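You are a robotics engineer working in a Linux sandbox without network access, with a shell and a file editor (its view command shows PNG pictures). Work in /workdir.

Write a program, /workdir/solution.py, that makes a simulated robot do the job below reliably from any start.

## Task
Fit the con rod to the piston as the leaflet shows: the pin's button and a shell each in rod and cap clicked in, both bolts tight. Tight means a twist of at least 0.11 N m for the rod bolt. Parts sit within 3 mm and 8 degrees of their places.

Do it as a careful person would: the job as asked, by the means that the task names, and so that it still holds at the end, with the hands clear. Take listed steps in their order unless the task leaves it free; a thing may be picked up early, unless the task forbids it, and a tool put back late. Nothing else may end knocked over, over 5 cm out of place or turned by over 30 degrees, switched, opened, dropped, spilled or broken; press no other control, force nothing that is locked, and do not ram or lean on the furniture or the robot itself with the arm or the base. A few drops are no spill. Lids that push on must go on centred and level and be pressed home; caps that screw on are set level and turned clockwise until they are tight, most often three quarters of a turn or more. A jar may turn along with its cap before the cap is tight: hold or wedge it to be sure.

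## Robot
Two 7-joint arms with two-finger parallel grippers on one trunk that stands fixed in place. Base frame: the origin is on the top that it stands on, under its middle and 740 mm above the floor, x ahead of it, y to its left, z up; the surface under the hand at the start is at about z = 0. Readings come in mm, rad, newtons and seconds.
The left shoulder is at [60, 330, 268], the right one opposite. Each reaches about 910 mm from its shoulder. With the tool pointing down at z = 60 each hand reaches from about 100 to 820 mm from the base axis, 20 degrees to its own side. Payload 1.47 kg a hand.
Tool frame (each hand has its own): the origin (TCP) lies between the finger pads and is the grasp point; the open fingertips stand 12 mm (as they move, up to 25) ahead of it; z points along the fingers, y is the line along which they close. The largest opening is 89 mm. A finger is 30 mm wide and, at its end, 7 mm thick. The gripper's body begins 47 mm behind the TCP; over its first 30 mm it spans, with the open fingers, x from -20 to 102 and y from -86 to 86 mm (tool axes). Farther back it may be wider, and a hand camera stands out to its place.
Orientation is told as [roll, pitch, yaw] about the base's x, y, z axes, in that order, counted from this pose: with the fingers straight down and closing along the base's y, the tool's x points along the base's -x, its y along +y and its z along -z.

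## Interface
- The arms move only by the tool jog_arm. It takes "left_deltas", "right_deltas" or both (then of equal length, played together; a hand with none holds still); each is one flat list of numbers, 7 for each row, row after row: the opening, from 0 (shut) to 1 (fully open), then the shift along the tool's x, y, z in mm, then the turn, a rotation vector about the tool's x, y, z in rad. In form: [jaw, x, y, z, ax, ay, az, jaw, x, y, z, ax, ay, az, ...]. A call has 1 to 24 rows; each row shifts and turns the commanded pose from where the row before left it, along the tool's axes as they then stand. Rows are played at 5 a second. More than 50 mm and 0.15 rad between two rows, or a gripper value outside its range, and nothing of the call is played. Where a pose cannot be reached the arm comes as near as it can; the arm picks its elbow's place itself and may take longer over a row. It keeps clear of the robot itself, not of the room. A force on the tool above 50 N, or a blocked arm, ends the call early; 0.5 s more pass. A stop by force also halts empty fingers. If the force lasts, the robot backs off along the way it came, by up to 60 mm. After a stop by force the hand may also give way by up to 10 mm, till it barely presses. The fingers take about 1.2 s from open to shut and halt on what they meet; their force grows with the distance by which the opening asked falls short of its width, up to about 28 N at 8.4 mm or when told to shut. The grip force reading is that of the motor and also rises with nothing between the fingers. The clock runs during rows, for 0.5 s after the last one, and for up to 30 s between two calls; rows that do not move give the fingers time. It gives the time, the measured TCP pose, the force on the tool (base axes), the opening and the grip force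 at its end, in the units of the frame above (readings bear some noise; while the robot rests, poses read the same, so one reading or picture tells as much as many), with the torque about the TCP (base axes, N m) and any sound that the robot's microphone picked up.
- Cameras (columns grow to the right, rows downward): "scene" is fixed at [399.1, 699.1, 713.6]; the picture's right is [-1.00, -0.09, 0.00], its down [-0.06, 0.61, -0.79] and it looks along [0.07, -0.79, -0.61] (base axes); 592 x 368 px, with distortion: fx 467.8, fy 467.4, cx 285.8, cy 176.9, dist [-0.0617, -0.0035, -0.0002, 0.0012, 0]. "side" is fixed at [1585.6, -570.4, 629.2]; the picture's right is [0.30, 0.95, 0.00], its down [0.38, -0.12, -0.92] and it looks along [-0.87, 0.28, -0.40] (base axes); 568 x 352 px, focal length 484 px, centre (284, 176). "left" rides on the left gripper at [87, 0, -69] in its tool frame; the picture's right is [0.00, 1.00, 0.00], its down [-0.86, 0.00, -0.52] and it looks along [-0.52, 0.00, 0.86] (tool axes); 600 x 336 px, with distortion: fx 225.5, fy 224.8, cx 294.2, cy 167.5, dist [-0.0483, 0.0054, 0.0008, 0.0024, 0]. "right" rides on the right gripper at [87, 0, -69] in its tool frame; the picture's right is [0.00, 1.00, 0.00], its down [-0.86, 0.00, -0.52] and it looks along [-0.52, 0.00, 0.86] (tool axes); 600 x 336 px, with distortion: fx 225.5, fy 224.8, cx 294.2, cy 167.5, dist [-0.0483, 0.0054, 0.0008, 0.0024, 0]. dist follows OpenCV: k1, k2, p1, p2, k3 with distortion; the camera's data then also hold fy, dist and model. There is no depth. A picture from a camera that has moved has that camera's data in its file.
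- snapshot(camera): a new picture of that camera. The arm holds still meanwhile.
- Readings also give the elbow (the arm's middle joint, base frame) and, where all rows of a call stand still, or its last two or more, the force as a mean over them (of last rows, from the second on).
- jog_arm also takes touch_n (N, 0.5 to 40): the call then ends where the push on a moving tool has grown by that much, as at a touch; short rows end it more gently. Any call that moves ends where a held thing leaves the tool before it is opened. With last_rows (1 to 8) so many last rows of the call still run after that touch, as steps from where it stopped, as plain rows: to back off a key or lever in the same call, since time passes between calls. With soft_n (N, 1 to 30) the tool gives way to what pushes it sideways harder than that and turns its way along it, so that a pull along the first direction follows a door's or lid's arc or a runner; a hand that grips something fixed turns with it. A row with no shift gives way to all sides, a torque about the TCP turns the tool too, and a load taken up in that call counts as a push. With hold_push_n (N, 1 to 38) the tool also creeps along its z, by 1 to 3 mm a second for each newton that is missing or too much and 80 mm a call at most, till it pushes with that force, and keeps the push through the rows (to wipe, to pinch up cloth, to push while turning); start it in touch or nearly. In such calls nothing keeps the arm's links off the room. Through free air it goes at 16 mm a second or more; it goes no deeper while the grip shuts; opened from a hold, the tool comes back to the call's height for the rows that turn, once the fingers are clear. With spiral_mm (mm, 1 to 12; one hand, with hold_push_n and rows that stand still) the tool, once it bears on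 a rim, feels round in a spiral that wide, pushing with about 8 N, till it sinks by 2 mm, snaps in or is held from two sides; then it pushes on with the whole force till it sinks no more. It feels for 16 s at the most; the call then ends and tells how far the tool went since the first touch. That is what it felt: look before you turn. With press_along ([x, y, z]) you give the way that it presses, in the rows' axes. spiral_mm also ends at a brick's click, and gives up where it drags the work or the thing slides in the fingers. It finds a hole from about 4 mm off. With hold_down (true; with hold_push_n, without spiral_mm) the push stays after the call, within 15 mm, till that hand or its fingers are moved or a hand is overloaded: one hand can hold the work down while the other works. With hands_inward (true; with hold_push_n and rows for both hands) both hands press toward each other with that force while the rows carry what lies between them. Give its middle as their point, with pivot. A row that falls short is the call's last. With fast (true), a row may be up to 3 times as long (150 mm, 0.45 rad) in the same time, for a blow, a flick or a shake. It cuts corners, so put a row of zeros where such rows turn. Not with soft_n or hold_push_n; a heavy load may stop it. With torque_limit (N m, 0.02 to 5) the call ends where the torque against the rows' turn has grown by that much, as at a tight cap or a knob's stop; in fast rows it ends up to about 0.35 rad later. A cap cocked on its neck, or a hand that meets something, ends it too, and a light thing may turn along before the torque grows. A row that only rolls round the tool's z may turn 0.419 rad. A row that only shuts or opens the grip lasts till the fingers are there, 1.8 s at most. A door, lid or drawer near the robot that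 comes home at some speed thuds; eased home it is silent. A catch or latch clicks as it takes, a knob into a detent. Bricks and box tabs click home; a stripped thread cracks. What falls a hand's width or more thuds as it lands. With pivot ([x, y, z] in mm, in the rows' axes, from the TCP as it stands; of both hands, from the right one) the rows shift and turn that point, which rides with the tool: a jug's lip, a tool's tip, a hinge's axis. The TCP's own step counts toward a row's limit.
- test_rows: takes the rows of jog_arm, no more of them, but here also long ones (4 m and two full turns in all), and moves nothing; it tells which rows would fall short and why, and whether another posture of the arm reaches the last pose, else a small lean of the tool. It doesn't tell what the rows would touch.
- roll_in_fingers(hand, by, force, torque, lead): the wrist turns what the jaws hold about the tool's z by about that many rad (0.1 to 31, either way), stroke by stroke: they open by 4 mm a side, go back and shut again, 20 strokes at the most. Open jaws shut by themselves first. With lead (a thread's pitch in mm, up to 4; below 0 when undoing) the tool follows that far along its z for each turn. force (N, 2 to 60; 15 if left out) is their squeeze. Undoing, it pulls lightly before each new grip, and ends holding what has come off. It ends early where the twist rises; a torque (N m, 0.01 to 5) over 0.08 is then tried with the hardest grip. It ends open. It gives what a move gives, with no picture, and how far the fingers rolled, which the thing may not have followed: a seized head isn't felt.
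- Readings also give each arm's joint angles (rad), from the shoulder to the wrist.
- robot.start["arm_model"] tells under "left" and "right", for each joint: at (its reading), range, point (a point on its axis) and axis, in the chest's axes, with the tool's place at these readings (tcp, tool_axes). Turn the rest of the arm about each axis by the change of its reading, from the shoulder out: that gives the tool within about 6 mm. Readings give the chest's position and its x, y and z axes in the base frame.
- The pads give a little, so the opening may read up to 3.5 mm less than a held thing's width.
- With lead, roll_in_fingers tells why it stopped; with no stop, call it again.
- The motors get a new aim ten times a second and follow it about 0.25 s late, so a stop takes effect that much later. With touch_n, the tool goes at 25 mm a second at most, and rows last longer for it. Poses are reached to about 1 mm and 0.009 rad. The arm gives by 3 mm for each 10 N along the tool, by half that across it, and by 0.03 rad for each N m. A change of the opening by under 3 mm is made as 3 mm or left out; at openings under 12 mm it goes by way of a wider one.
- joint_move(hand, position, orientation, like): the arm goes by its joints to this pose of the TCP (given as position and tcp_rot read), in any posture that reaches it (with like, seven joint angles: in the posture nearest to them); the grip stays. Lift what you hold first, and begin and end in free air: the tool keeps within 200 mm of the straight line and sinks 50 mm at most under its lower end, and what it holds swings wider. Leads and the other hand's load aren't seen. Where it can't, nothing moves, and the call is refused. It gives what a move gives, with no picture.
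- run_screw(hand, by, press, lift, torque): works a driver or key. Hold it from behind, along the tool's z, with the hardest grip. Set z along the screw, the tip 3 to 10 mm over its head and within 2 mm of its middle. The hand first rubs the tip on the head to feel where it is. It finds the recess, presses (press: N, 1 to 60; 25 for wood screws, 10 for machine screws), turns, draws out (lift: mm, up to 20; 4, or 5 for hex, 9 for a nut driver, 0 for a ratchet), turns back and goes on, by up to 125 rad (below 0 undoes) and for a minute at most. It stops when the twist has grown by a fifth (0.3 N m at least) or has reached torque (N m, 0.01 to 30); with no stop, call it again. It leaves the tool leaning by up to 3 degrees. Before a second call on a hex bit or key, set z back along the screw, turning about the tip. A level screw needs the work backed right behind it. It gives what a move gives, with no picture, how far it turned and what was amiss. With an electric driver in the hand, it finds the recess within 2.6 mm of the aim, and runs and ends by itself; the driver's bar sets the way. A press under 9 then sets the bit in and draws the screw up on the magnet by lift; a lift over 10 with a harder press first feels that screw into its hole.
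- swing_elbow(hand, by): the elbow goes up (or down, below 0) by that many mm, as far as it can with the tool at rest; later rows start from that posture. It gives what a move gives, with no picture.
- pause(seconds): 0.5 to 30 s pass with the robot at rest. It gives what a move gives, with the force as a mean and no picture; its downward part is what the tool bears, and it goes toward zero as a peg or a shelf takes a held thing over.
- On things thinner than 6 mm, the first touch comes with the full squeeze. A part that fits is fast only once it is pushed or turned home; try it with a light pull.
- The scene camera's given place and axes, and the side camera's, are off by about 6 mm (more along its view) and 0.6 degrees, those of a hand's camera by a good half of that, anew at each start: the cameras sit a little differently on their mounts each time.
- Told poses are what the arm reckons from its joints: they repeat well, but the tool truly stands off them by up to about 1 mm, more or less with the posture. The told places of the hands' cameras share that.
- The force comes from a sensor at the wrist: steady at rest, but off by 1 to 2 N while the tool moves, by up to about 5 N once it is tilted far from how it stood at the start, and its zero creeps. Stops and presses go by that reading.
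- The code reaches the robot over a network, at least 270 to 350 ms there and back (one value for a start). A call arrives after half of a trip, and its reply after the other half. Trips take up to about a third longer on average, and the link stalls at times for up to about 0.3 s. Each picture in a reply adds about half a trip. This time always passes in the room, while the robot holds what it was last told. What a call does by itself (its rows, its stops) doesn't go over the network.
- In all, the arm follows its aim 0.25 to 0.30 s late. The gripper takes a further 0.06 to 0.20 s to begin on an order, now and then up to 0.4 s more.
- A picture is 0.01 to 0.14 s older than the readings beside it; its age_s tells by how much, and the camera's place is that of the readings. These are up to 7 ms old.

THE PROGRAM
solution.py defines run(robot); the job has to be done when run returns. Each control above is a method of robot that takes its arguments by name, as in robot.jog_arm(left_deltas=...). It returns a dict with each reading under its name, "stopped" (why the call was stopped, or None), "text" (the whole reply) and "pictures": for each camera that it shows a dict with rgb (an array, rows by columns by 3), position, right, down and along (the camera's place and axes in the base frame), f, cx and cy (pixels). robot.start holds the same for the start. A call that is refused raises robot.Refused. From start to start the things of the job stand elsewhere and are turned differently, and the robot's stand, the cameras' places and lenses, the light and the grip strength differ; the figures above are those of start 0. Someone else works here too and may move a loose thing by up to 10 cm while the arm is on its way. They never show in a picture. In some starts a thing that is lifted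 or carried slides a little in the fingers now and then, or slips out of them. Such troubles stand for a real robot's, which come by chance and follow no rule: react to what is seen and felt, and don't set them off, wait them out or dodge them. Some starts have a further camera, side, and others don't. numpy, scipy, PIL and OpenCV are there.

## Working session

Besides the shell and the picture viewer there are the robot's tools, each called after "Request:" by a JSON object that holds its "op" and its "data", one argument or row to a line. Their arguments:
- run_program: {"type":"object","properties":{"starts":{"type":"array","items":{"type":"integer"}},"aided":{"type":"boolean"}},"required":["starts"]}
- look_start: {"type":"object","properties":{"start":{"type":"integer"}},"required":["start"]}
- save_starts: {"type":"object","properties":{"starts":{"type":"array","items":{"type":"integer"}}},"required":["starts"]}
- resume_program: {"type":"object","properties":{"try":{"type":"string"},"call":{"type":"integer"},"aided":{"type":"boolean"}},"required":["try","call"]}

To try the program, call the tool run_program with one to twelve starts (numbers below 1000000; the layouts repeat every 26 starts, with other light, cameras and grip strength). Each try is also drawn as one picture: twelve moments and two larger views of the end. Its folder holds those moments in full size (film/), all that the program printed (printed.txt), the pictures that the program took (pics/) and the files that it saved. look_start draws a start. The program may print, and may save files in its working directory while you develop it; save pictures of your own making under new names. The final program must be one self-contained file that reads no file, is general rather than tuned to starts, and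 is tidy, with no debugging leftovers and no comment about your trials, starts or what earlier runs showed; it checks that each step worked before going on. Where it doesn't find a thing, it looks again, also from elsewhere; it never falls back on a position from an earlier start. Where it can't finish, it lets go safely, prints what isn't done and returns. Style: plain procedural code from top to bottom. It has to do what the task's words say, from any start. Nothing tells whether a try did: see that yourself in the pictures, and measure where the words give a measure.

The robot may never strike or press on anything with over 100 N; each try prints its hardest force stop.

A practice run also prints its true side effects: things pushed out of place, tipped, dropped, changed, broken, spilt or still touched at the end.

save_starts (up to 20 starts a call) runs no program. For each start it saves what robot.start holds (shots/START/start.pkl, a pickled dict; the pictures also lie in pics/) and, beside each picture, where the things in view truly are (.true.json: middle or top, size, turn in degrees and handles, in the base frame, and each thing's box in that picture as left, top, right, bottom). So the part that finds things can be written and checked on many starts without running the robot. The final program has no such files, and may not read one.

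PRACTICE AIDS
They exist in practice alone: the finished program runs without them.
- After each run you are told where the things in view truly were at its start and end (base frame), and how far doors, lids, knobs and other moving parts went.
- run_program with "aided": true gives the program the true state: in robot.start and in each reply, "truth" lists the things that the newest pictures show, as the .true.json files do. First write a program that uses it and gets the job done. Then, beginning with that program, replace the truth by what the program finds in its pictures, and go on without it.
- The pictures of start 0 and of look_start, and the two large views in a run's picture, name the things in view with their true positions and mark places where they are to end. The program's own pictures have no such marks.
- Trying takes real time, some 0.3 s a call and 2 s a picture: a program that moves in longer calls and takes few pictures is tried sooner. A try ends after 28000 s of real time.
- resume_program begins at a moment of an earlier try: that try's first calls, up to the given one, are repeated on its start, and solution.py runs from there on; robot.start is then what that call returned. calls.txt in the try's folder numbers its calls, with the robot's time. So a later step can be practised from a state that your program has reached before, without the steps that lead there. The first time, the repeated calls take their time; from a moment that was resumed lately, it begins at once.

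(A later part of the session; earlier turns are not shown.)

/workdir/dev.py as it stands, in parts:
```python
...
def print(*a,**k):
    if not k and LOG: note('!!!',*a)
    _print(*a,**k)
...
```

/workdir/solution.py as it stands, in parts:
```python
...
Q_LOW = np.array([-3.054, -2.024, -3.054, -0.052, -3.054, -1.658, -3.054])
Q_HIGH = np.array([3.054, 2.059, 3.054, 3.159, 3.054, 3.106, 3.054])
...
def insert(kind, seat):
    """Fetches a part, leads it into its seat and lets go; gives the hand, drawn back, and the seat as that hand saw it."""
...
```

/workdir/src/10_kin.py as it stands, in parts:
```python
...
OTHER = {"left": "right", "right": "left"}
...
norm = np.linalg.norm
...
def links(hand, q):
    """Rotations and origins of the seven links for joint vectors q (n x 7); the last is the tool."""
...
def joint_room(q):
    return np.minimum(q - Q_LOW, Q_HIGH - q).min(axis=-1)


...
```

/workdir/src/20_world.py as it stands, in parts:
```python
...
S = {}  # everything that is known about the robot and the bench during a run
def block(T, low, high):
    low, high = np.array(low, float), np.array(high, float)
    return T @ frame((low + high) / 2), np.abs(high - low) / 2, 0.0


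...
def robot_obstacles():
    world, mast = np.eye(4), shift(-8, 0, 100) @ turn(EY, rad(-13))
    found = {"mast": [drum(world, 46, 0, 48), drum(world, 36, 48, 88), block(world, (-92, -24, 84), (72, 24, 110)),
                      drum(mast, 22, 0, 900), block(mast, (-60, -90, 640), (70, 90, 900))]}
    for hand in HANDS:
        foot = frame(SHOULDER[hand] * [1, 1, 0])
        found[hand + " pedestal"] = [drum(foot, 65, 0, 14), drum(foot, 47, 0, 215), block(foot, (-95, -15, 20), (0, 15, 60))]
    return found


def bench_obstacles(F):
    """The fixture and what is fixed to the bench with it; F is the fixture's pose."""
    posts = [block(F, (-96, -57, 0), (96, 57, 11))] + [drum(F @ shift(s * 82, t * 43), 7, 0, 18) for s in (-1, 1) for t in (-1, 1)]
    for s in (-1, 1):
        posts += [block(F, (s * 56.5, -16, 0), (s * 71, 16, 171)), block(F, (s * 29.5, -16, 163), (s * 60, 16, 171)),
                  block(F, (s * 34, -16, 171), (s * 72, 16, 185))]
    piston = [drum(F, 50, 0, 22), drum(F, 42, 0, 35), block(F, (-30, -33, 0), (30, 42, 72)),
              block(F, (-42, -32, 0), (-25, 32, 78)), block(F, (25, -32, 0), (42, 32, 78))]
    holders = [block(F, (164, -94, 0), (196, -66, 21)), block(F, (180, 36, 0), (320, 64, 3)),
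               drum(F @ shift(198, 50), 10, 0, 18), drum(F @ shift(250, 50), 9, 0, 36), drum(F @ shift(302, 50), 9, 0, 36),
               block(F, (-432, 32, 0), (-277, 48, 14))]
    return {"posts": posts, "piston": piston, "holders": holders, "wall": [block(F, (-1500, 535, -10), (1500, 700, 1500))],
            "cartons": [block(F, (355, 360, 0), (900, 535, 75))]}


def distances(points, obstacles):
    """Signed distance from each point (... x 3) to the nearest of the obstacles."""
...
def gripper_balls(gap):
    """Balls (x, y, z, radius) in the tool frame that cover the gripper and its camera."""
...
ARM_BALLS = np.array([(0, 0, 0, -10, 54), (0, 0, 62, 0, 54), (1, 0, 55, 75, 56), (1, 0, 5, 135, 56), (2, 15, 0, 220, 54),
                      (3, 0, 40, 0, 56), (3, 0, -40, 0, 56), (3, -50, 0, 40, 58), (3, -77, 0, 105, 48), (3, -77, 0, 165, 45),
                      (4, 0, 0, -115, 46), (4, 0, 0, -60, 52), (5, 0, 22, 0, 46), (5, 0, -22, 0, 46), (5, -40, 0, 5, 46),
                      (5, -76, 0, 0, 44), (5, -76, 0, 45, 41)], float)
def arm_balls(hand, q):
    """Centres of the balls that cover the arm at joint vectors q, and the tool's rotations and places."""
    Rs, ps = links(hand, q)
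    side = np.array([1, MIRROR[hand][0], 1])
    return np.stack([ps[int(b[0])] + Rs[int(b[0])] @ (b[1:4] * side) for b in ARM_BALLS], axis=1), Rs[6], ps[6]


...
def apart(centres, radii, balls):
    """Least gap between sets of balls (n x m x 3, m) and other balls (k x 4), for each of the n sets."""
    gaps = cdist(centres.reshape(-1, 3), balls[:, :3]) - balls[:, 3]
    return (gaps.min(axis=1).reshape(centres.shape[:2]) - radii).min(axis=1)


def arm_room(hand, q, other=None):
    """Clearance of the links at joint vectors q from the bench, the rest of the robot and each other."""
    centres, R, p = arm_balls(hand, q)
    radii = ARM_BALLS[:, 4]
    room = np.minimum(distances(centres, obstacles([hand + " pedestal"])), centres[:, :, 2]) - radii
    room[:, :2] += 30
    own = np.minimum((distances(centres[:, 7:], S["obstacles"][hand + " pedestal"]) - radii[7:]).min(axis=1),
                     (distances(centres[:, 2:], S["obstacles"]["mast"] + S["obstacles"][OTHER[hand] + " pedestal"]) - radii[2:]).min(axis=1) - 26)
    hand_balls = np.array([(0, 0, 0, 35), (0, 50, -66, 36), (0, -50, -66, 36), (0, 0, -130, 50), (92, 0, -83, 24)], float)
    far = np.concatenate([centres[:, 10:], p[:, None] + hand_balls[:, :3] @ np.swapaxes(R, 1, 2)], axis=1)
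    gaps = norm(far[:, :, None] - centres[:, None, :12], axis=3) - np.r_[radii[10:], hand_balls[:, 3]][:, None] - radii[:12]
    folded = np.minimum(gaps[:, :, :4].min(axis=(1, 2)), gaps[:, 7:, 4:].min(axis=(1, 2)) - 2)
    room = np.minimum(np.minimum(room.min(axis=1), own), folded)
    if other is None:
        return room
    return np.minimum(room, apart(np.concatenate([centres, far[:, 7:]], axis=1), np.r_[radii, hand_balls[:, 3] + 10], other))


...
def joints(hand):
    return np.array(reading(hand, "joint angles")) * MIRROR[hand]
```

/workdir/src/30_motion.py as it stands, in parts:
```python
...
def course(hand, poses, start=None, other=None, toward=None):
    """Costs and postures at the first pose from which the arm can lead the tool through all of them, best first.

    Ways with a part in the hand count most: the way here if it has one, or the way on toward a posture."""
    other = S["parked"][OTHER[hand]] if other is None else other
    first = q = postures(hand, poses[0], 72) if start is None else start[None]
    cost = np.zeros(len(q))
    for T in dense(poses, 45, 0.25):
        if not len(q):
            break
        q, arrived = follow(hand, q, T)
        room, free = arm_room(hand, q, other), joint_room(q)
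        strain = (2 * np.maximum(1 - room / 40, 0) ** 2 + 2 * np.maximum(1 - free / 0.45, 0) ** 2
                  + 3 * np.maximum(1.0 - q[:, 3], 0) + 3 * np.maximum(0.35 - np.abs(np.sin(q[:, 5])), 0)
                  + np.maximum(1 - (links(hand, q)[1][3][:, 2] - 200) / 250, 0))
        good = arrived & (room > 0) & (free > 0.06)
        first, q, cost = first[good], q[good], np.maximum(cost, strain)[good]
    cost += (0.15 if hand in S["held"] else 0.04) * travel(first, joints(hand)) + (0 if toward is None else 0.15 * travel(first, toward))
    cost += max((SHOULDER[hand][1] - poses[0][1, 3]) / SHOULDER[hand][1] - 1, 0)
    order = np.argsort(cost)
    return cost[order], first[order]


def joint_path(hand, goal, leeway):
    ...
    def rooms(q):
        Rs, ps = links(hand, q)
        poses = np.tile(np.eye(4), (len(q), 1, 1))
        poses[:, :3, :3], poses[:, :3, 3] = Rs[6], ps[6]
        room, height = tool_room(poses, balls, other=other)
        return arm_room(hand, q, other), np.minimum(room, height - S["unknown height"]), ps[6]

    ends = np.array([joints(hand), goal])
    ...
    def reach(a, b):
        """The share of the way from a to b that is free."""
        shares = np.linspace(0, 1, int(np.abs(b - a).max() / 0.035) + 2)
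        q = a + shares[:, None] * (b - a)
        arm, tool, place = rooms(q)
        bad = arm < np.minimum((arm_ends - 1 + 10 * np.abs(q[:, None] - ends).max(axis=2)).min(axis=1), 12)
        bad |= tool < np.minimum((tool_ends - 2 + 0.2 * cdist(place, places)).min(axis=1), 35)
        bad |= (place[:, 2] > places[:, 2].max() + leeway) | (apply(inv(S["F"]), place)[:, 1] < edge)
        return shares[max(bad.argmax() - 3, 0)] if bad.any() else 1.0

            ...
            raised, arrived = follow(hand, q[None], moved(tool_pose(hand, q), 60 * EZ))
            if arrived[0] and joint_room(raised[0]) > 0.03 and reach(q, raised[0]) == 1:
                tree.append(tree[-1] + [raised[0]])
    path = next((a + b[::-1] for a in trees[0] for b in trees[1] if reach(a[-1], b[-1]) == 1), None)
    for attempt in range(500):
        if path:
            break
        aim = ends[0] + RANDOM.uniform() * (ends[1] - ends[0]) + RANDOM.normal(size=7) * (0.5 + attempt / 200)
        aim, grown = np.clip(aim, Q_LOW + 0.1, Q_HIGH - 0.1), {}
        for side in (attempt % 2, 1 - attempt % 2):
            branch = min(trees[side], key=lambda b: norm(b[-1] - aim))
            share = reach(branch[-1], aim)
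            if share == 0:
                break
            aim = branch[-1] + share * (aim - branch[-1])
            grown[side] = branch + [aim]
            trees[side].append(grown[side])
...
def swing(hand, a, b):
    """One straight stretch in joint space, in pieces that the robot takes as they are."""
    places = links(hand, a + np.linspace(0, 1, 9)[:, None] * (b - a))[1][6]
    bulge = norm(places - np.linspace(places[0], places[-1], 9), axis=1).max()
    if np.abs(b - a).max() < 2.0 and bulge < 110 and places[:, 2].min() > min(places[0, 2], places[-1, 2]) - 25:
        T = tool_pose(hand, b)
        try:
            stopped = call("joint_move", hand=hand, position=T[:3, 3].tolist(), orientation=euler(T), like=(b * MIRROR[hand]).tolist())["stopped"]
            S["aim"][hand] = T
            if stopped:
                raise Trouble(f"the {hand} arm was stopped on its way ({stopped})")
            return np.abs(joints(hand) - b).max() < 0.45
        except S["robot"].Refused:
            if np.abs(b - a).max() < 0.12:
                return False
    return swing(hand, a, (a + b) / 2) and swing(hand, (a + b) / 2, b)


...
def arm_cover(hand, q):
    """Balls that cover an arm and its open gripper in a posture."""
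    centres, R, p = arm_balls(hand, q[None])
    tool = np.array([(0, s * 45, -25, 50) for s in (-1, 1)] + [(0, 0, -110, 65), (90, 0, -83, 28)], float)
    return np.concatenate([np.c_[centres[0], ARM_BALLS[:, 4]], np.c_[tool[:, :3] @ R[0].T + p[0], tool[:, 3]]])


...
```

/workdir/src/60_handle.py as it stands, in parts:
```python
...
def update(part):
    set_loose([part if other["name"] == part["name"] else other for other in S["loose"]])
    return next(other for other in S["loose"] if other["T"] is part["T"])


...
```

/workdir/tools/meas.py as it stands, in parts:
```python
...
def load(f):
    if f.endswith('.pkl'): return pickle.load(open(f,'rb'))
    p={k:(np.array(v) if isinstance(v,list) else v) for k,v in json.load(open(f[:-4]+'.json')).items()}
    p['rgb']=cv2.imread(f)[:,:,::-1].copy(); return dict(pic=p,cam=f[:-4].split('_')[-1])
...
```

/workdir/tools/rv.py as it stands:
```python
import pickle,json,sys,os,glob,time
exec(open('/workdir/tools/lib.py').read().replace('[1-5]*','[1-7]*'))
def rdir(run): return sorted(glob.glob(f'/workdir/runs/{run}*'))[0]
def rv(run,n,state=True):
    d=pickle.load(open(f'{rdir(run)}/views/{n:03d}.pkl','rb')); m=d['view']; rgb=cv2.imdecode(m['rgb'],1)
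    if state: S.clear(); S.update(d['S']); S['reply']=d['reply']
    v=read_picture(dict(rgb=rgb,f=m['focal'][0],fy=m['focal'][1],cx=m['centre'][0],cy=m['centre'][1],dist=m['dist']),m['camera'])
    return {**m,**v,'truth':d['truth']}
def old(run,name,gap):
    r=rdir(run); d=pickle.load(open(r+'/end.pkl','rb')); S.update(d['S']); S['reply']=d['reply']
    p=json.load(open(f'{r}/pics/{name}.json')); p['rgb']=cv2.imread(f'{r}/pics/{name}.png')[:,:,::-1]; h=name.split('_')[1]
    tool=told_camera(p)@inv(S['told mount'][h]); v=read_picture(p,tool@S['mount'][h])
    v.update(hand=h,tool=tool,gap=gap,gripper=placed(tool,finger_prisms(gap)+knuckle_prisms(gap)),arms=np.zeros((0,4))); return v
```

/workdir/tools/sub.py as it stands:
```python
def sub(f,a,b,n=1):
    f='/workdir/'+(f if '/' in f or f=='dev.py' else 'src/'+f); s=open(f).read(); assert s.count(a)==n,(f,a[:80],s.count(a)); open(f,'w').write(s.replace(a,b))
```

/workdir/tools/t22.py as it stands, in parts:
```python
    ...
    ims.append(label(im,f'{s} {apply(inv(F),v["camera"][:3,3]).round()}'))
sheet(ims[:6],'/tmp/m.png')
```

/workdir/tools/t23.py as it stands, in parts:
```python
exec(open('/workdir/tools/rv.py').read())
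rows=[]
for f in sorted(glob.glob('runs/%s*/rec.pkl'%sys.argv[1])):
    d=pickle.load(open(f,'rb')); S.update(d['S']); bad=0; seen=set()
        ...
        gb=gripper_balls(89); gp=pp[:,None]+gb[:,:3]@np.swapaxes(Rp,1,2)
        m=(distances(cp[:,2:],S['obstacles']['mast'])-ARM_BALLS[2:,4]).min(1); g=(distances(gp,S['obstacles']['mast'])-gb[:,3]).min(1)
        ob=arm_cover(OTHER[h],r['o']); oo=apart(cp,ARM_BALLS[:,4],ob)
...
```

```bash
cd /workdir && cat > tools/t24.py <<'E'
exec(open('/workdir/tools/rv.py').read())
good=[];bad=[]
for f in sorted(glob.glob('runs/%s*/rec.pkl'%sys.argv[1])):
    d=pickle.load(open(f,'rb')); S.update(d['S']); seen=set()
    for r in d['rec']:
        h,a,b,c=r['h'],r['a'],r['b'],r['c']; step=np.abs(b-a).max()
        path=a+np.linspace(0,1,15)[:,None]*(b-a); cp,Rp,pp=arm_balls(h,path); rr=ARM_BALLS[:,4]
        gb=gripper_balls(89); gp=pp[:,None]+gb[:,:3]@np.swapaxes(Rp,1,2)
        m=np.minimum((distances(cp[:,2:],S['obstacles']['mast'])-rr[2:]).min(1),(distances(gp,S['obstacles']['mast'])-gb[:,3]).min(1))
        ped=np.minimum((distances(cp[:,7:],S['obstacles'][h+' pedestal'])-rr[7:]).min(1),(distances(gp,S['obstacles'][h+' pedestal'])-gb[:,3]).min(1))
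        g=norm(gp[:,:,None]-cp[:,None,:12],axis=3)-gb[:,3][:,None]-rr[:12]; gu=g[:,:,:5].min((1,2)); gf=g[:,:,5:].min((1,2))
        w=(norm(cp[:,10:,None]-cp[:,None,:5],axis=3)-rr[10:,None]-rr[:5]).min((1,2))
        dev=999 if c is None else norm(arm_balls(h,c[None])[0][0]-cp[-1],axis=1).max()
        bulge=norm(pp-np.linspace(pp[0],pp[-1],15),axis=1).max()
        ft=[m.min(),ped.min(),gu.min(),gf.min(),w.min(),cp[-1,5:7,2].mean(),bulge,100*np.abs(path[:,5]).min(),100*joint_room(b)]
        if dev>45:
            key=(h,*b.round(0))
            if key not in seen: print(f[14:16],h[0],'%3d'%dev,a.round(1),b.round(1),np.array(ft).round().astype(int))
            seen.add(key)
        else: good.append(ft)
print('mast ped grip-upper grip-fore wrist-upper elbowz bulge q6 room'); print(np.percentile(good,[0,1,5,25,50,95,100],axis=0).round())
E
python3 tools/t24.py 026 | sed -E 's/ +/ /g; s/\[ /[/g'
```

```text
15 l 999 [-1.5 -0.7 -0.1 1.6 -0. 1.9 1.9] [-2.1 -1. -0.5 1.2 -0.1 2.3 1.4] [41 142 211 37 203 456 75 186 82]
15 l 409 [-2.4 -0.7 -0.4 2.1 -0.2 1.8 0.3] [-2.7 -1. -0.4 1.6 -0.7 1.7 0.5] [142 142 175 61 172 457 67 167 35]
15 r 124 [-0. -1. 0.5 2. -0. 2.1 -2.2] [-0.3 -1.4 0.3 2. -0.6 2.2 -2.3] [73 142 131 43 181 377 33 213 66]
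15 r 60 [2. -0.8 -1.1 1.9 0.3 1.3 -1.3] [2.1 -0.9 -0.9 2.1 1. 0.5 -0.1] [142 142 344 75 174 485 33 55 92]
15 l 421 [-1.8 -1.2 0.4 2.2 -0.6 -1. 0.6] [-1.8 -1.4 0.7 1.9 0.4 -1. 0.8] [142 142 318 26 170 352 37 97 60]
15 r 999 [1.3 -0.8 0.3 2.8 2.7 -0.8 0.4] [0.8 -1.9 0.5 2.7 2.2 -0.5 -0.2] [142 50 34 39 83 209 88 52 10]
15 r 131 [1.3 -0.8 0.3 2.8 2.7 -0.8 0.4] [1.1 -1.4 0.4 2.8 2.4 -0.7 0.1] [142 50 34 39 83 379 22 67 41]
15 r 379 [1.5 -1.2 0.3 2.8 2.1 -1. 0.5] [2.2 -1.6 -0.2 2.6 1.4 -0.3 -1. ] [142 142 116 29 85 322 35 32 46]
15 l 324 [-1.4 -1.4 -0.5 2.8 0.5 1.7 1.9] [-0.8 -1.9 -0.8 2.8 1. 2. 1.6] [142 112 47 51 76 200 58 166 10]
15 r 999 [1.6 -0.6 0.1 2.6 2.1 -0.4 -0.7] [2.6 -0.7 -0. 2.8 2.7 -1.3 -1.7] [50 57 16 10 97 523 38 45 32]
15 r 999 [2.5 -0.7 0. 2.7 2.7 -1.2 -1.6] [2.4 -0.7 0.1 2.7 2.8 -1.3 -1.8] [128 57 16 14 94 522 0 125 26]
15 r 999 [-2.7 -1.2 -0.2 2.2 -0.4 2.5 2. ] [-2.7 -1.6 -0.4 2.8 -0.6 2.3 2.1] [131 57 16 24 97 296 11 234 33]
15 r 999 [-0.1 -0.4 -0.4 2.1 0. 1.7 -0.2] [-1.8 -1.2 -0.1 2.6 -0.1 2. 1.7] [54 70 -5 53 128 425 82 174 52]
15 r 999 [-1.4 -1. -0.1 2.5 -0.1 1.9 1.3] [-1.6 -1.1 -0.1 2.6 -0.1 1.9 1.5] [53 88 20 55 139 448 1 190 59]
15 r 999 [-1.5 -1.1 -0.1 2.5 -0.1 1.9 1.4] [-2.5 -1.3 0.3 2.6 0.1 1.9 1.1] [54 70 -5 54 125 403 5 192 51]
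15 r 114 [-1.3 -0.9 1.6 1.5 -0.3 1.4 1.1] [-1.4 -1. 1. 2. -1.2 1.3 0.6] [78 142 345 72 183 451 45 130 103]
15 r 999 [1. -1. -0.2 2.7 1.9 -0.7 -1.9] [0.9 -1.1 -0.5 2.7 2.7 -1.2 -2.1] [142 73 23 15 100 440 44 68 33]
15 l 284 [-1.2 -0.9 -0.4 2.7 -2.5 -1. -0.4] [-1.4 -1.4 0.5 2.7 -1.3 0.5 -0.1] [142 117 66 29 112 365 84 3 48]
15 l 999 [-1.5 -0.8 0.5 2.6 0.4 2.1 -1.3] [-1.5 -0.8 0.6 2.6 0.4 2.3 -2.6] [142 59 -4 38 131 509 2 210 47]
15 l 999 [-1.5 -0.8 0.5 2.6 0.4 2.1 -1.3] [-1.6 -0.8 0.6 2.6 0.4 2.2 -2. ] [142 61 20 42 134 503 1 210 54]
15 l 999 [-1.5 -0.8 0.5 2.6 0.4 2.1 -1.7] [-1.2 -0.6 0.3 2.7 0.4 2.2 -2.3] [142 59 -4 43 126 533 1 215 50]
15 l 999 [-0.3 -0.7 -0.4 2.6 0.4 2.2 -1.8] [-0.4 -0.7 -0.4 2.7 0.3 2. -1.9] [142 59 -4 43 108 526 2 202 46]
15 l 999 [-1.4 -0.9 0.5 2.8 2. -0.1 -1.4] [-1.4 -1.1 0.7 3. 2.7 -0.9 -2.8] [52 48 6 37 15 443 25 12 15]
15 l 180 [-1.3 -1. 0.7 3. 2.6 -0.9 -2.6] [-1.4 -1.4 1. 2.9 2.2 -1. -2.5] [88 55 11 30 21 345 29 85 27]
15 l 999 [-2.3 -1.5 0.3 2.8 -2.9 -0.9 2.1] [-2.2 -1.6 0.5 3. -2.9 -0.8 2.2] [101 48 8 36 15 310 3 80 17]
15 r 999 [-2.9 0.5 -2.8 0.5 -0.4 2.6 -2.8] [-3. 1.3 -2.5 0.7 -0.9 2.4 -2.7] [142 142 205 21 220 397 27 241 10]
15 r 999 [-2.9 1.2 -2.4 0.7 -1. 2.4 -2.6] [-3. 2. -2.1 0.9 -1.5 2.3 -2.5] [142 142 224 29 222 182 42 227 10]
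15 r 999 [-2.9 1.2 -2.4 0.7 -1. 2.4 -2.6] [-3. 1.6 -2.3 0.8 -1.2 2.3 -2.6] [142 142 224 29 222 292 9 234 10]
15 r 102 [-2.9 1.9 -2.1 0.9 -1.5 2.3 -2.5] [-1.7 1.3 -1.9 1.2 -1.2 2. -2.4] [142 142 263 38 218 371 98 202 69]
15 r 999 [0. 0.3 1.7 1.8 -0.8 1.1 0. ] [0.1 0.3 1.6 1.9 -0.9 1. 0.1] [122 142 361 79 188 549 2 100 127]
15 r 999 [-0.1 -0.3 1.4 1.8 -0.1 0.9 -0.4] [-0.1 -0.3 1.5 1.9 -0.1 0.7 -0.4] [75 142 365 82 184 550 1 74 121]
15 r 999 [-0.1 -0.3 1.5 1.9 -0.1 0.8 -0.4] [-0.1 -0.4 1.5 1.9 0. 0.7 -0.5] [62 142 365 82 184 543 1 74 121]
21 l 999 [-1.2 -0.9 -0.6 2.7 -1.9 -0.2 1.3] [-2.2 -1.4 -0.2 3. -2.8 -0.8 2.3] [63 50 12 40 20 373 43 21 18]
21 l 999 [-2.2 -1.3 -0.2 3. -2.7 -0.8 2.2] [-2.5 -1.3 -0.2 3. -2.6 -0.9 1.9] [88 50 12 34 20 383 2 77 14]
21 l 309 [0.6 -1. 0.6 1.9 0.6 2.1 2.3] [0.5 -0.8 -0.2 2.3 -1. 0.7 0.8] [142 142 205 47 160 509 97 66 86]
21 l 999 [-0.5 0.8 -1.8 1.7 0.9 1.7 -1.1] [-0.7 0.9 -1.9 1.6 1.2 2.1 -1.2] [37 142 289 46 199 462 2 172 99]
21 l 999 [2. 0.7 1.8 0.2 0.4 2.1 -1.4] [2.3 0.8 2.3 0. 0.7 2. -0.8] [142 142 281 45 205 497 36 201 10]
21 l 999 [2.5 -0.6 1.4 1.4 1. 2. -1. ] [2.6 -0.7 1.3 1.6 1. 1.9 -1.1] [32 142 311 52 202 503 2 191 49]
21 l 999 [3. -0.6 0.9 0.6 0.8 1.5 0.6] [2.3 -1. 0.2 0.5 0.6 1.7 0.2] [142 142 372 63 219 474 46 152 50]
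21 l 999 [2.3 -0.9 0.3 0.3 0.5 1.8 0.2] [1.5 -1.4 -0.6 0.3 0.4 1.9 -0.3] [48 142 338 54 215 374 48 177 40]
21 l 210 [-0.5 0.9 -1.7 1. 1.6 2.4 -0.7] [-1.2 1.4 -2.5 1.4 2.1 2.8 -1. ] [36 142 218 6 211 371 56 241 28]
21 l 243 [-0.5 -1.2 -0. 2.1 -2.2 -0.9 0.6] [-1.1 -1.5 -0. 1.7 -1.8 -0.5 0.6] [142 142 269 36 177 352 47 46 56]
21 l 66 [-0.1 -1.9 -1.2 0.7 0.8 1.3 -0. ] [-0. -1.7 -1.1 1.1 0.3 1.4 -0.1] [142 142 393 73 219 247 37 131 30]
21 l 214 [-0.1 -1.5 -1.5 1.1 0.7 1.5 -0.3] [0.1 -1.5 -1. 1.6 -0.2 1.5 -0.1] [44 142 345 69 205 305 33 151 49]
21 l 999 [0.2 -0.9 -1.6 1.3 0.6 1.9 -0.7] [0.2 -0.7 -1.8 1.5 0.3 1.9 -0. ] [32 142 291 56 209 473 12 188 122]
21 l 999 [0.2 -0.9 -1.6 1.5 0.2 1.8 -0.1] [0.3 -1.2 -1.3 1.2 -0.2 2. 0.5] [36 142 293 51 209 402 12 177 87]
21 l 999 [0.2 -0.9 -1.6 1.2 0.1 2. 0.2] [0.4 -1.7 -1. 1.5 -0.5 2. 0.7] [34 142 277 51 210 269 14 198 36]
21 l 122 [0.2 -0.9 -1.6 1.2 0.1 2. 0.2] [0.3 -1.4 -1.1 1.3 -0.3 2. 0.6] [34 142 283 51 214 338 8 200 61]
21 l 152 [0.2 -1. -1.6 1.4 0.1 1.9 0.2] [0.3 -1.5 -1. 1.4 -0.4 2. 0.7] [45 142 279 52 212 304 12 194 48]
21 l 103 [-0.4 -0.8 -1.6 2. -2.5 1.5 2.2] [-0.5 -1.4 -0.9 1.3 -1.9 1.5 1.7] [106 142 376 69 180 354 47 150 63]
21 l 341 [0.3 -0.2 -1.2 1.6 1.8 0.5 2.4] [0. -1.1 -0.3 1.9 3. 0.2 3. ] [66 142 374 77 189 436 63 21 10]
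21 r 999 [1.1 0.3 0.4 0.6 0.1 1.4 1.7] [1.7 0.5 -0.2 1. 0.1 1.5 2.7] [100 142 344 70 221 499 34 138 39]
21 r 52 [1.6 0.5 -0.2 1. 0.1 1.5 2.6] [-0. 0. 1.6 1.6 -0. 1.6 2.8] [85 142 261 68 201 561 48 151 28]
21 r 999 [-0.9 -0.5 2. 0.9 0.6 1.8 2.4] [-1.1 -0.6 2.2 1. 0.5 1.6 2.5] [51 142 325 62 222 485 3 160 56]
21 r 999 [0.5 0.4 0.5 0.9 0. 1.2 2.8] [1.2 0.5 0.5 1. -0.3 1.5 2.8] [137 142 340 69 221 497 39 120 22]
21 r 999 [1.1 0.5 0.5 1. -0.2 1.5 2.8] [1.1 0.6 0.8 1. -0.5 1.6 2.9] [142 142 336 68 222 489 4 149 13]
21 r 999 [1.1 0.2 -0.5 1.8 -1. 0.1 0.8] [1.6 0.3 -0.4 1.5 0.4 1.2 2.6] [142 142 365 75 192 537 89 10 47]
21 r 999 [1.5 0.3 -0.3 1.6 0.3 1.1 2.5] [2.1 0.5 -1.1 1.5 0.7 1.3 2.4] [104 142 359 75 205 520 21 112 64]
21 r 999 [0.5 -0.1 0.5 1.5 0.7 1.3 2.4] [-0.9 -0.6 1.8 1.5 0.9 1.4 2.3] [73 142 345 72 207 502 98 134 73]
21 r 999 [-1. -0.6 1.7 1.3 0.9 1.6 2.4] [-1.5 -0.3 2.7 1.5 0.4 1.2 2.6] [82 142 337 68 206 537 39 120 35]
21 l 333 [0.6 -1. 0.6 1.9 0.6 2.1 2.3] [1.1 -1. 0.3 2.4 1.7 1. 1.3] [142 142 205 47 150 470 67 98 73]
21 l 999 [-0.7 -0.8 0.3 2.2 0.4 2.5 2.6] [-0.6 -0.9 0.3 2.6 0.4 2.2 2.6] [142 45 11 26 133 482 4 220 47]
21 l 999 [-0.6 -0.9 0.3 2.4 0.4 2.3 2.6] [-0.9 -1. 0.5 2.6 0.4 2.3 2.3] [142 45 11 34 137 455 3 230 57]
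21 l 999 [-0.6 -0.9 0.3 2.4 0.4 2.3 2.6] [-0.8 -1. 0.4 2.5 0.4 2.3 2.5] [142 74 22 34 143 474 1 232 58]
21 l 999 [-0.7 -0.9 0.4 2.5 0.4 2.3 2.5] [-0.8 -1. 0.4 2.5 0.4 2.3 2.4] [142 78 24 34 145 471 0 234 61]
21 l 999 [-0.1 -1.4 0. 2.7 -1.9 -0.4 1.7] [0.4 -1.5 -0.2 2.9 -2.7 -1.1 2.5] [142 81 8 24 61 331 40 38 30]
21 l 999 [0.3 -1.5 -0.2 2.8 -2.6 -1. 2.3] [0.2 -1.5 -0.2 2.9 -2.6 -1.2 2.2] [142 81 8 18 61 342 1 103 27]
21 l 999 [0.2 -1.5 -0.2 2.9 -2.6 -1.1 2.2] [-0.3 -1.4 -0.2 2.9 -2.5 -1.4 1.8] [142 81 8 5 61 366 7 112 21]
9/ r 88 [2. -0.7 0.3 2. 0.2 1.8 2.8] [3. -0.7 -0.9 1.2 -1.1 1.6 1.2] [38 142 194 59 182 506 94 158 10]
9/ r 255 [0.4 -0.2 -0.9 1.8 0.9 2. -1.5] [-0.5 -0.9 -0. 2. 0.8 2.3 -1.6] [142 142 170 38 179 486 62 201 83]
9/ r 59 [-0.7 -1.2 -0. 2.7 -2.6 -0.9 0.8] [-0.7 -1. 0.6 2.4 -2. -0. 0.6] [46 116 57 36 94 459 32 1 78]
9/ r 999 [0.7 -0.4 -0.7 2.5 0.5 1.8 0.5] [-0.3 -0.4 -0.8 3.1 1.3 2. 1.3] [142 64 67 51 44 550 43 183 10]
9/ r 999 [-0.3 -0.4 -0.8 3. 1.2 2. 1.2] [-0.7 -1.5 -0.4 2.6 0.8 2.2 2.5] [61 75 42 42 55 344 42 199 55]
9/ r 999 [-1.3 -1.3 -0.3 2.5 0.7 2.6 2. ] [-1.2 -1.1 -0.2 2.5 0.7 2.8 1.5] [8 142 47 4 140 445 5 261 28]
9/ r 58 [2.3 1.4 2.8 2.5 0.8 2.3 2.4] [2.3 1.6 2.7 2.7 0.7 2.2 2.4] [35 142 35 38 99 303 1 220 34]
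9/ r 999 [2.2 1.5 2.7 2.7 0.7 2.3 2.3] [2.3 0.5 3. 2.8 0.8 2.8 1.9] [4 126 7 10 86 551 24 231 10]
9/ r 999 [2.4 1.1 2.7 2.8 0.8 2.4 2.2] [2.3 0.8 2.9 2.8 0.8 2.6 2. ] [142 142 12 17 87 517 4 244 15]
9/ r 62 [2.3 0.8 2.9 2.8 0.8 2.6 2. ] [1.7 1.1 2.9 2.6 2.3 2.7 1.6] [44 142 13 13 90 458 65 262 18]
9/ r 285 [2. -0.7 0.3 2. 0.2 1.8 2.8] [2.3 -1.8 -0.4 2.5 -0.4 1.7 1.6] [104 142 106 59 145 261 59 174 27]
9/ r 183 [2.2 -1.2 -0.3 2.6 2.8 -1.4 -2.4] [2.2 -1. -0.9 2. 0.9 0.1 -2. ] [142 93 43 8 124 450 107 3 85]
9/ r 73 [1.6 -0.6 -0.1 1.6 0.2 2.3 1.9] [2.1 -0.9 -0.3 1.7 0.4 2.6 3. ] [116 142 144 21 197 487 16 234 10]
9/ r 76 [2. -0.7 0.3 2. 0.2 1.8 2.8] [1.7 -0.9 -0.9 1.2 0.9 2.3 2.9] [48 142 194 36 182 474 105 183 18]
9/ r 999 [1.6 -0.8 -0.4 1.5 -0.3 1.4 1.1] [2.4 -1.7 -0.2 1.6 -0.1 1.5 1.9] [142 142 338 71 203 283 79 144 33]
9/ r 129 [1.6 -0.8 -0.4 1.5 -0.3 1.4 1.1] [2. -1.2 -0.3 1.6 -0.2 1.5 1.5] [142 142 343 72 205 416 21 144 80]
9/ r 191 [0.4 0.8 2.7 2. -0.4 1.9 -2.6] [-0.7 1.6 2.8 2.5 -0.2 1.6 -1.6] [47 142 80 56 143 299 37 162 30]
9/ r 999 [2.4 -1.3 -0.3 2.4 2.8 -1.3 -0.9] [2.3 -1.5 -0.4 2.8 2.7 -1.1 -0.9] [142 56 14 12 92 342 6 113 38]
9/ r 999 [2.3 -1.4 -0.4 2.6 2.7 -1.2 -0.9] [2.4 -1.6 -0.4 2.8 2.6 -1.2 -0.7] [142 56 14 17 92 323 2 120 38]
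9/ r 999 [2.3 -1.4 -0.4 2.6 2.7 -1.2 -0.9] [2.6 -1.6 -0.3 2.8 2.5 -1.3 -0.6] [142 56 14 12 92 303 4 121 36]
9/ r 999 [-0. -0.8 0.4 2.3 -0. 2.1 -0.6] [0.3 -0.4 -0.2 2.5 -0.2 2. -0.7] [142 58 21 48 144 558 8 205 66]
9/ r 81 [1.6 -0.6 -0.9 1.9 0.6 1. 2. ] [1.7 -0.9 -0.7 2.4 1.4 -0.1 1.6] [142 142 325 68 152 477 58 2 76]
mast ped grip-upper grip-fore wrist-upper elbowz bulge q6 room
[[4. 44. 12. -7. 21. 182. 0. 0. 6.]
 [35. 59. 23. 8. 65. 346. 0. 1. 10.]
 [49. 86. 35. 19. 103. 418. 1. 3. 27.]
 [105. 142. 122. 46. 146. 474. 8. 90. 55.]
 [142. 142. 206. 57. 170. 518. 27. 143. 81.]
 [142. 142. 384. 79. 215. 563. 87. 213. 137.]
 [142. 142. 445. 82. 222. 566. 116. 273. 160.]]
```

```bash
cd /workdir && cat > tools/t25.py <<'E'
exec(open('/workdir/tools/rv.py').read())
def null(h,q):
    Rs,ps=links(h,q[None]); spin=np.stack([Rs[i][0,:,a] for i,a in enumerate((2,1,2,1,2,1,2))]); J=np.c_[np.cross(spin,ps[6][0]-np.array([p[0] for p in ps]))/300,spin].T
    u,s,vt=np.linalg.svd(J); return vt[-1],s[-1]
X=[];Y=[];Z=[]
for f in sorted(glob.glob('runs/%s*/rec.pkl'%sys.argv[1])):
    for r in pickle.load(open(f,'rb'))['rec']:
        h,a,b,c=r['h'],r['a'],r['b'],r['c']
        if c is None or r['why'] or np.abs(c-b).max()>0.7: continue
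        n,s=null(h,b); y=n@(c-b); X.append(np.r_[n*b,n,n@(a-b)]); Y.append(y); 
        e=links(h,b[None])[1][3][0]; e2=links(h,(b+0.01*n)[None])[1][3][0]; Z.append([(e2-e)[2]*100,e[2],s,norm(c-b-y*n),h=='left'])
X,Y,Z=map(np.array,(X,Y,Z)); w=np.ones(len(Y))
for _ in range(20):
    k=np.linalg.lstsq(X*w[:,None],Y*w,rcond=None)[0]; e=Y-X@k; w=1/np.sqrt(1+(e/0.02)**2)
print(k.round(3),np.percentile(abs(Y),[50,90,99]).round(3),np.percentile(abs(e),[50,90,99]).round(3),np.percentile(Z[:,3],[50,90,99]).round(3))
import matplotlib; matplotlib.use('Agg'); import matplotlib.pyplot as P
f,ax=P.subplots(1,3,figsize=(15,4.5)); ax[0].plot(X@k,Y,'.',ms=2); ax[1].plot(Z[:,1],Y*np.sign(Z[:,0]),'.',ms=2); ax[2].plot(abs(Z[:,0]),Y*np.sign(Z[:,0]),'.',ms=2); P.savefig('/tmp/m.png')
E
python3 tools/t25.py 026
```

```text
[-0.06 -0.06 -0.06 -0.04 -0.06 -0.06 -0.06 -0.    0.02  0.    0.03  0.    0.05  0.    0.01] [0.04 0.14 0.6 ] [0.01 0.1  0.59] [0.01 0.02 0.12]Traceback (most recent call last):
  File "/workdir/tools/t25.py", line 16, in <module>
    import matplotlib; matplotlib.use('Agg'); import matplotlib.pyplot as P
    ^^^^^^^^^^^^^^^^^
ModuleNotFoundError: No module named 'matplotlib'
```

```bash
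cd /workdir && sed -i '/^import matplotlib/,$d' tools/t25.py && cat >> tools/t25.py <<'E'
up=(Y-X@k)*np.sign(Z[:,0])
for lo,hi in [(0,300),(300,350),(350,380),(380,410),(410,440),(440,480),(480,600)]:
    for a,b in ((0,30),(30,80),(80,500)):
        m=(Z[:,1]>=lo)&(Z[:,1]<hi)&(abs(Z[:,0])>=a)&(abs(Z[:,0])<b)
        if m.any(): print(lo,a,m.sum(),np.percentile(up[m],[0,10,50,90,100]).round(2))
E
python3 tools/t25.py 026
```

```text
[-0.06 -0.06 -0.06 -0.04 -0.06 -0.06 -0.06 -0.    0.02  0.    0.03  0.    0.05  0.    0.01] [0.04 0.14 0.6 ] [0.01 0.1  0.59] [0.01 0.02 0.12]
0 30 6 [-0.01 -0.01  0.04  0.81  0.95]
300 0 7 [-0.1  -0.08  0.    0.29  0.71]
300 30 7 [-0.06 -0.03  0.    0.35  0.86]
300 80 5 [0.1  0.11 0.77 0.89 0.96]
350 0 11 [-0.02 -0.01  0.01  0.16  0.57]
350 30 5 [-0.12 -0.08 -0.02  0.71  0.77]
350 80 4 [-0.01 -0.01  0.41  0.94  0.98]
380 0 18 [-0.08 -0.03 -0.    0.01  0.16]
380 30 7 [-0.29 -0.15 -0.02  0.07  0.18]
380 80 8 [-0.   -0.   -0.    0.17  0.57]
410 0 28 [-0.1  -0.01  0.    0.02  0.04]
410 30 25 [-0.28 -0.04  0.    0.01  0.73]
410 80 8 [-0.   -0.    0.    0.19  0.2 ]
440 0 76 [-0.21 -0.05  0.    0.03  0.73]
440 30 97 [-0.29 -0.04 -0.    0.03  0.61]
440 80 131 [-0.27 -0.03  0.    0.23  0.68]
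480 0 712 [-0.28 -0.05  0.    0.05  0.51]
480 30 327 [-0.3  -0.08 -0.    0.01  0.62]
480 80 69 [-0.21 -0.07 -0.    0.01  0.35]
```

```bash
cd /workdir && cat tools/sub.py && python3 - <<'E'
import sys; sys.path.insert(0,'tools')
from sub import sub
sub('src/20_world.py','''"wall": [block(F, (-1500, 535, -10), (1500, 700, 1500))],''','''"wall": [block(F, (-1500, 535, -10), (1500, 700, 1500)), block(F, (-1500, 515, 500), (1500, 700, 1500))],''')
sub('src/20_world.py','''    hand_balls = np.array([(0, 0, 0, 35), (0, 50, -66, 36), (0, -50, -66, 36), (0, 0, -130, 50), (92, 0, -83, 24)], float)
    far = np.concatenate([centres[:, 10:], p[:, None] + hand_balls[:, :3] @ np.swapaxes(R, 1, 2)], axis=1)
    gaps = norm(far[:, :, None] - centres[:, None, :12], axis=3) - np.r_[radii[10:], hand_balls[:, 3]][:, None] - radii[:12]
    folded = np.minimum(gaps[:, :, :4].min(axis=(1, 2)), gaps[:, 7:, 4:].min(axis=(1, 2)) - 2)
''','''    hand_balls = np.array([(0, s * y, z, r) for s in (-1, 1) for y, z, r in ((32, 0, 28), (50, -66, 36))] + [(0, 0, -130, 50), (92, 0, -83, 24)], float)
    far = np.concatenate([centres[:, 10:], p[:, None] + hand_balls[:, :3] @ np.swapaxes(R, 1, 2)], axis=1)
    gaps = norm(far[:, :, None] - centres[:, None, :12], axis=3) - np.r_[radii[10:], hand_balls[:, 3]][:, None] - radii[:12]
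    folded = np.minimum(gaps[:, :, :4].min(axis=(1, 2)) - 26, gaps[:, 7:, 4:].min(axis=(1, 2)) - 2)
''')
sub('src/30_motion.py','''        return arm_room(hand, q, other), np.minimum(room, height - S["unknown height"]), ps[6]
''','''        ease = np.minimum(100 * joint_room(q), (ps[3][:, 2] - 360) / 3)
        return np.c_[arm_room(hand, q, other), ease], np.minimum(room, height - S["unknown height"]), ps[6]
''')
sub('src/30_motion.py','''        bad = arm < np.minimum((arm_ends - 1 + 10 * np.abs(q[:, None] - ends).max(axis=2)).min(axis=1), 12)
''','''        bad = np.any(arm < np.minimum((arm_ends - 1 + 15 * np.abs(q[:, None] - ends).max(axis=2)[..., None]).min(axis=1), 22), axis=1)
''')
sub('src/30_motion.py','''np.clip(aim, Q_LOW + 0.1, Q_HIGH - 0.1)''','''np.clip(aim, Q_LOW + 0.25, Q_HIGH - 0.25)''')
sub('src/30_motion.py','''    places = links(hand, a + np.linspace(0, 1, 9)[:, None] * (b - a))[1][6]
    bulge = norm(places - np.linspace(places[0], places[-1], 9), axis=1).max()
    if np.abs(b - a).max() < 2.0 and bulge < 110 and places[:, 2].min() > min(places[0, 2], places[-1, 2]) - 25:
''','''    if np.max(np.abs(b - a) * [1, 1, 1, 1, 1, 1, 0.5]) < 0.7:
''')
sub('src/30_motion.py','''            return np.abs(joints(hand) - b).max() < 0.45
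''','''            return norm(np.subtract(*arm_balls(hand, np.array([joints(hand), b]))[0]), axis=1).max() < 50 and np.abs(joints(hand) - b).max() < 0.6
''')
sub('src/30_motion.py','''                  + np.maximum(1 - (links(hand, q)[1][3][:, 2] - 200) / 250, 0))''','''                  + np.maximum(450 - links(hand, q)[1][3][:, 2], 0) / 120 + np.maximum(np.abs(q[:, [0, 2]]) - 1.6, 0).sum(axis=1))''')
E
cat src/[1-7]*.py exp_jm.py > solution.py
```

```text
def sub(f,a,b,n=1):
    f='/workdir/'+(f if '/' in f or f=='dev.py' else 'src/'+f); s=open(f).read(); assert s.count(a)==n,(f,a[:80],s.count(a)); open(f,'w').write(s.replace(a,b))
```

Request:
{"op": "run_program", "data": {
  "starts": [9,21],
  "aided": true
}}

```text
start 9: the program ran to its end; ended at 1304 s after 682 calls; force stops 0; side effects: none; picture: runs/027_start9/film.png
truly, at the start (base frame, mm): con rod middle [672.0, -319.0, 12.0], turned 29.0 degrees; gudgeon pin middle [382.0, -71.0, 26.0], turned 135.0 degrees; rod cap middle [383.0, -429.0, 17.0], turned 104.0 degrees; ring dowel middle [363.0, -163.0, 8.0], turned 103.0 degrees; ring dowel middle [295.0, -55.0, 8.0], turned 149.0 degrees; pin button middle [172.0, -125.0, 10.0], turned -10.0 degrees; copper bearing shell middle [754.0, -432.0, 13.0], turned -180.0 degrees; bright bearing shell middle [516.0, -388.0, 13.0], turned 73.0 degrees; rod bolt middle [451.0, -35.0, 6.0], turned 43.0 degrees; rod bolt middle [320.0, -302.0, 6.0], turned -124.0 degrees; leaflet middle [352.0, -691.0, 133.0], turned 136.0 degrees; slipper piston middle [453.0, -255.0, 45.0], turned 135.0 degrees
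truly, at the end (base frame, mm): con rod middle [672.0, -319.0, 12.0], turned 29.0 degrees; gudgeon pin middle [382.0, -71.0, 26.0], turned 135.0 degrees; rod cap middle [383.0, -429.0, 17.0], turned 104.0 degrees; ring dowel middle [363.0, -163.0, 8.0], turned 103.0 degrees; ring dowel middle [295.0, -55.0, 8.0], turned 149.0 degrees; pin button middle [172.0, -125.0, 10.0], turned -10.0 degrees; copper bearing shell middle [754.0, -432.0, 13.0], turned -180.0 degrees; bright bearing shell middle [516.0, -388.0, 13.0], turned 73.0 degrees; rod bolt middle [451.0, -35.0, 6.0], turned 43.0 degrees; rod bolt middle [320.0, -302.0, 6.0], turned -124.0 degrees; leaflet middle [352.0, -691.0, 133.0], turned 136.0 degrees; slipper piston middle [453.0, -255.0, 45.0], turned 135.0 degrees
664

start 21: the program ran to its end; ended at 1314 s after 703 calls; force stops 0; side effects: none; picture: runs/027_start21/film.png
truly, at the start (base frame, mm): con rod middle [40.0, 494.0, 12.0], turned -157.0 degrees; gudgeon pin middle [130.0, 71.0, 26.0], turned -90.0 degrees; rod cap middle [324.0, 370.0, 17.0], turned 56.0 degrees; ring dowel middle [342.0, 216.0, 8.0], turned 91.0 degrees; pin button middle [468.0, 114.0, 10.0], turned 16.0 degrees; copper bearing shell middle [242.0, 458.0, 13.0], turned 12.0 degrees; bright bearing shell middle [115.0, 764.0, 13.0], turned -116.0 degrees; rod bolt middle [16.0, 234.0, 6.0], turned -160.0 degrees; rod bolt middle [267.0, 122.0, 6.0], turned 131.0 degrees; slipper piston middle [210.0, 250.0, 45.0], turned -90.0 degrees
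truly, at the end (base frame, mm): con rod middle [40.0, 494.0, 12.0], turned -157.0 degrees; gudgeon pin middle [130.0, 71.0, 26.0], turned -90.0 degrees; rod cap middle [324.0, 370.0, 17.0], turned 56.0 degrees; ring dowel middle [75.0, -47.0, 8.0], turned -147.0 degrees; ring dowel middle [342.0, 216.0, 8.0], turned 91.0 degrees; pin button middle [468.0, 114.0, 10.0], turned 16.0 degrees; copper bearing shell middle [242.0, 458.0, 13.0], turned 12.0 degrees; bright bearing shell middle [115.0, 764.0, 13.0], turned -116.0 degrees; rod bolt middle [16.0, 234.0, 6.0], turned -160.0 degrees; rod bolt middle [267.0, 122.0, 6.0], turned 131.0 degrees; slipper piston middle [210.0, 250.0, 45.0], turned -90.0 degrees
the left arm found no way
the right arm found no way
the right arm found no way
685
```

```bash
cd /workdir && python3 tools/t24.py 027 | sed -E 's/ +/ /g; s/\[ /[/g'
```

```text
21 l 999 [0.7 -0.2 -1. 2.3 -0.8 1.7 2.6] [0.2 -0.1 -1.5 2.1 -0.5 1.2 2.6] [76 142 157 65 162 559 38 120 47]
21 l 999 [0.3 -0.1 -1.5 2.1 -0.5 1.3 2.6] [0.2 0.2 -1.6 2.1 -0.2 1.1 2.3] [76 142 261 77 175 557 6 109 73]
21 l 999 [0.2 0.1 -1.6 2.1 -0.3 1.1 2.4] [0.1 0.7 -1.7 2.1 0.4 1.1 1.9] [76 142 266 79 175 501 7 113 109]
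21 r 999 [0.3 -0.2 1. 2.1 -0.5 1.1 1.1] [0.5 0. 1.2 1.9 -1.1 1.3 0.9] [64 142 298 75 172 560 7 112 122]
21 r 999 [0.5 0. 1.2 2. -1. 1.3 0.9] [-0. -0.3 1.5 2. -0.8 1.1 0.7] [41 142 328 76 182 548 15 107 118]
21 r 999 [0.5 1.1 2. 1.8 -2. 2.4 0.8] [0.5 1.3 2. 1.9 -2.1 2.4 0.9] [64 142 282 30 185 380 2 237 68]
21 r 999 [-2.8 -0.8 -0.9 1.5 -1.9 2.2 1. ] [-2.7 -1. -1.2 1.9 -1.8 2.2 1. ] [68 142 300 40 186 432 16 223 35]
21 r 118 [0.7 -0.7 0.5 2.4 0.7 0.5 -2.1] [0.8 -1.1 0.3 2.6 1.1 -0.1 -2. ] [113 142 272 71 128 436 28 1 54]
21 r 999 [1.1 0.5 0.5 1.1 -0.3 2. 0.1] [1.4 0.5 0.2 1. -0.4 1.9 1. ] [119 142 303 50 220 499 3 192 103]
21 r 999 [1.3 0.5 0.3 1. -0.3 2. 0.5] [1.3 0.5 0.3 1. -0.3 1.9 0.8] [130 142 315 53 221 502 0 195 106]
21 r 999 [1.1 0.6 0.4 0.8 -0.2 1.8 1.1] [1.1 0.6 0.9 0.9 -0.7 2. 1.1] [142 142 303 50 222 484 8 184 100]
21 r 999 [1. 0.6 1.3 0.9 -1.3 2.1 1.4] [1. 1. 1.6 0.9 -1.3 2.3 1.3] [142 142 275 35 222 440 13 212 78]
21 r 999 [1.6 0.6 -0.8 0.9 0.5 2.2 1. ] [2.1 0.7 -1. 1. 0.2 1.9 0.6] [32 142 258 41 221 480 11 190 97]
9/ r 484 [2.3 -1. -0.4 2.2 -0.4 1.9 -1. ] [2.4 -1.7 0.2 2.6 -0.4 2.2 -1. ] [102 142 36 41 138 292 24 193 36]
9/ r 47 [2.5 -1.1 -0.8 1.9 -0.7 1.8 -0.3] [2.5 -1.3 -0.5 2.1 -0.6 2. -0.5] [142 142 198 53 173 399 11 182 55]
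mast ped grip-upper grip-fore wrist-upper elbowz bulge q6 room
[[41. 63. 19. 9. 49. 305. 0. 0. 22.]
 [51. 99. 51. 17. 99. 395. 1. 0. 29.]
 [71. 142. 78. 29. 131. 447. 1. 10. 43.]
 [142. 142. 174. 49. 160. 499. 5. 100. 72.]
 [142. 142. 240. 60. 180. 533. 9. 149. 94.]
 [142. 142. 388. 80. 217. 564. 33. 219. 143.]
 [142. 142. 449. 82. 222. 566. 82. 272. 160.]]
```

```bash
cd /workdir && python3 - <<'E'
import sys; sys.path.insert(0,'tools')
s=open('tools/t24.py').read()
s=s.replace("ft=[m.min(),","ob=arm_cover(OTHER[h],r['o']); ft=[min(apart(cp,rr,ob).min(),apart(gp,gb[:,3],ob).min()),(distances(cp,S['obstacles'][OTHER[h]+' pedestal'])-rr).min(),(distances(gp,S['obstacles'][OTHER[h]+' pedestal'])-gb[:,3]).min(),m.min(),").replace("a.round(1),b.round(1),","pp[-1].round(),cp[-1,5:7].mean(0).round(),cp[-1,12].round(),").replace("'mast ped","'other oped oped-g mast ped")
open('tools/t24.py','w').write(s)
E
python3 tools/t24.py 027 | sed -E 's/ +/ /g; s/\[ /[/g'
```

```text
21 l 999 [74. -132. 229.] [34. 271. 559.] [109. -65. 477.] [23 142 102 76 142 157 65 162 559 38 120 47]
21 l 999 [74. -132. 229.] [119. 288. 557.] [124. -54. 471.] [23 142 102 76 142 261 77 175 557 6 109 73]
21 l 999 [74. -132. 229.] [242. 292. 501.] [154. -45. 460.] [23 142 102 76 142 266 79 175 501 7 113 109]
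21 r 999 [210. 175. 345.] [66. -271. 560.] [21. 65. 484.] [25 142 140 64 142 298 75 172 560 7 112 122]
21 r 999 [210. 175. 345.] [-23. -274. 548.] [14. 64. 472.] [25 142 140 41 142 328 76 182 548 15 107 118]
21 r 999 [210. 175. 345.] [271. -153. 380.] [21. 65. 484.] [25 142 140 64 142 282 30 185 380 2 237 68]
21 r 999 [210. 175. 345.] [260. -183. 432.] [25. 66. 489.] [26 142 140 68 142 300 40 186 432 16 223 35]
21 r 118 [250. -54. 607.] [-123. -493. 436.] [44. -200. 550.] [137 142 159 113 142 272 71 128 436 28 1 54]
21 r 999 [144. 202. 356.] [77. -143. 499.] [57. 192. 600.] [19 142 159 119 142 303 50 220 499 3 192 103]
21 r 999 [155. 187. 353.] [88. -148. 502.] [77. 188. 601.] [26 142 159 130 142 315 53 221 502 0 195 106]
21 r 999 [144. 202. 356.] [120. -134. 484.] [70. 189. 604.] [18 142 128 142 142 303 50 222 484 8 184 100]
21 r 999 [144. 202. 356.] [155. -106. 440.] [83. 189. 608.] [19 142 159 142 142 275 35 222 440 13 212 78]
21 r 999 [144. 202. 356.] [-1. -130. 480.] [35. 203. 592.] [19 142 159 32 142 258 41 221 480 11 190 97]
9/ r 484 [124. -271. 358.] [277. -532. 292.] [60. -436. 548.] [299 142 159 102 142 36 41 138 292 24 193 36]
9/ r 47 [189. -107. 419.] [288. -469. 399.] [208. -234. 645.] [317 142 159 142 142 198 53 173 399 11 182 55]
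other oped oped-g mast ped grip-upper grip-fore wrist-upper elbowz bulge q6 room
[[9. 138. 77. 41. 63. 19. 9. 49. 305. 0. 0. 22.]
 [29. 142. 122. 51. 99. 51. 17. 99. 395. 1. 0. 29.]
 [69. 142. 159. 71. 142. 78. 29. 131. 447. 1. 10. 43.]
 [211. 142. 159. 142. 142. 174. 49. 160. 499. 5. 100. 72.]
 [337. 142. 159. 142. 142. 240. 60. 180. 533. 9. 149. 94.]
 [439. 142. 159. 142. 142. 388. 80. 217. 564. 33. 219. 143.]
 [490. 142. 159. 142. 142. 449. 82. 222. 566. 82. 272. 160.]]
```

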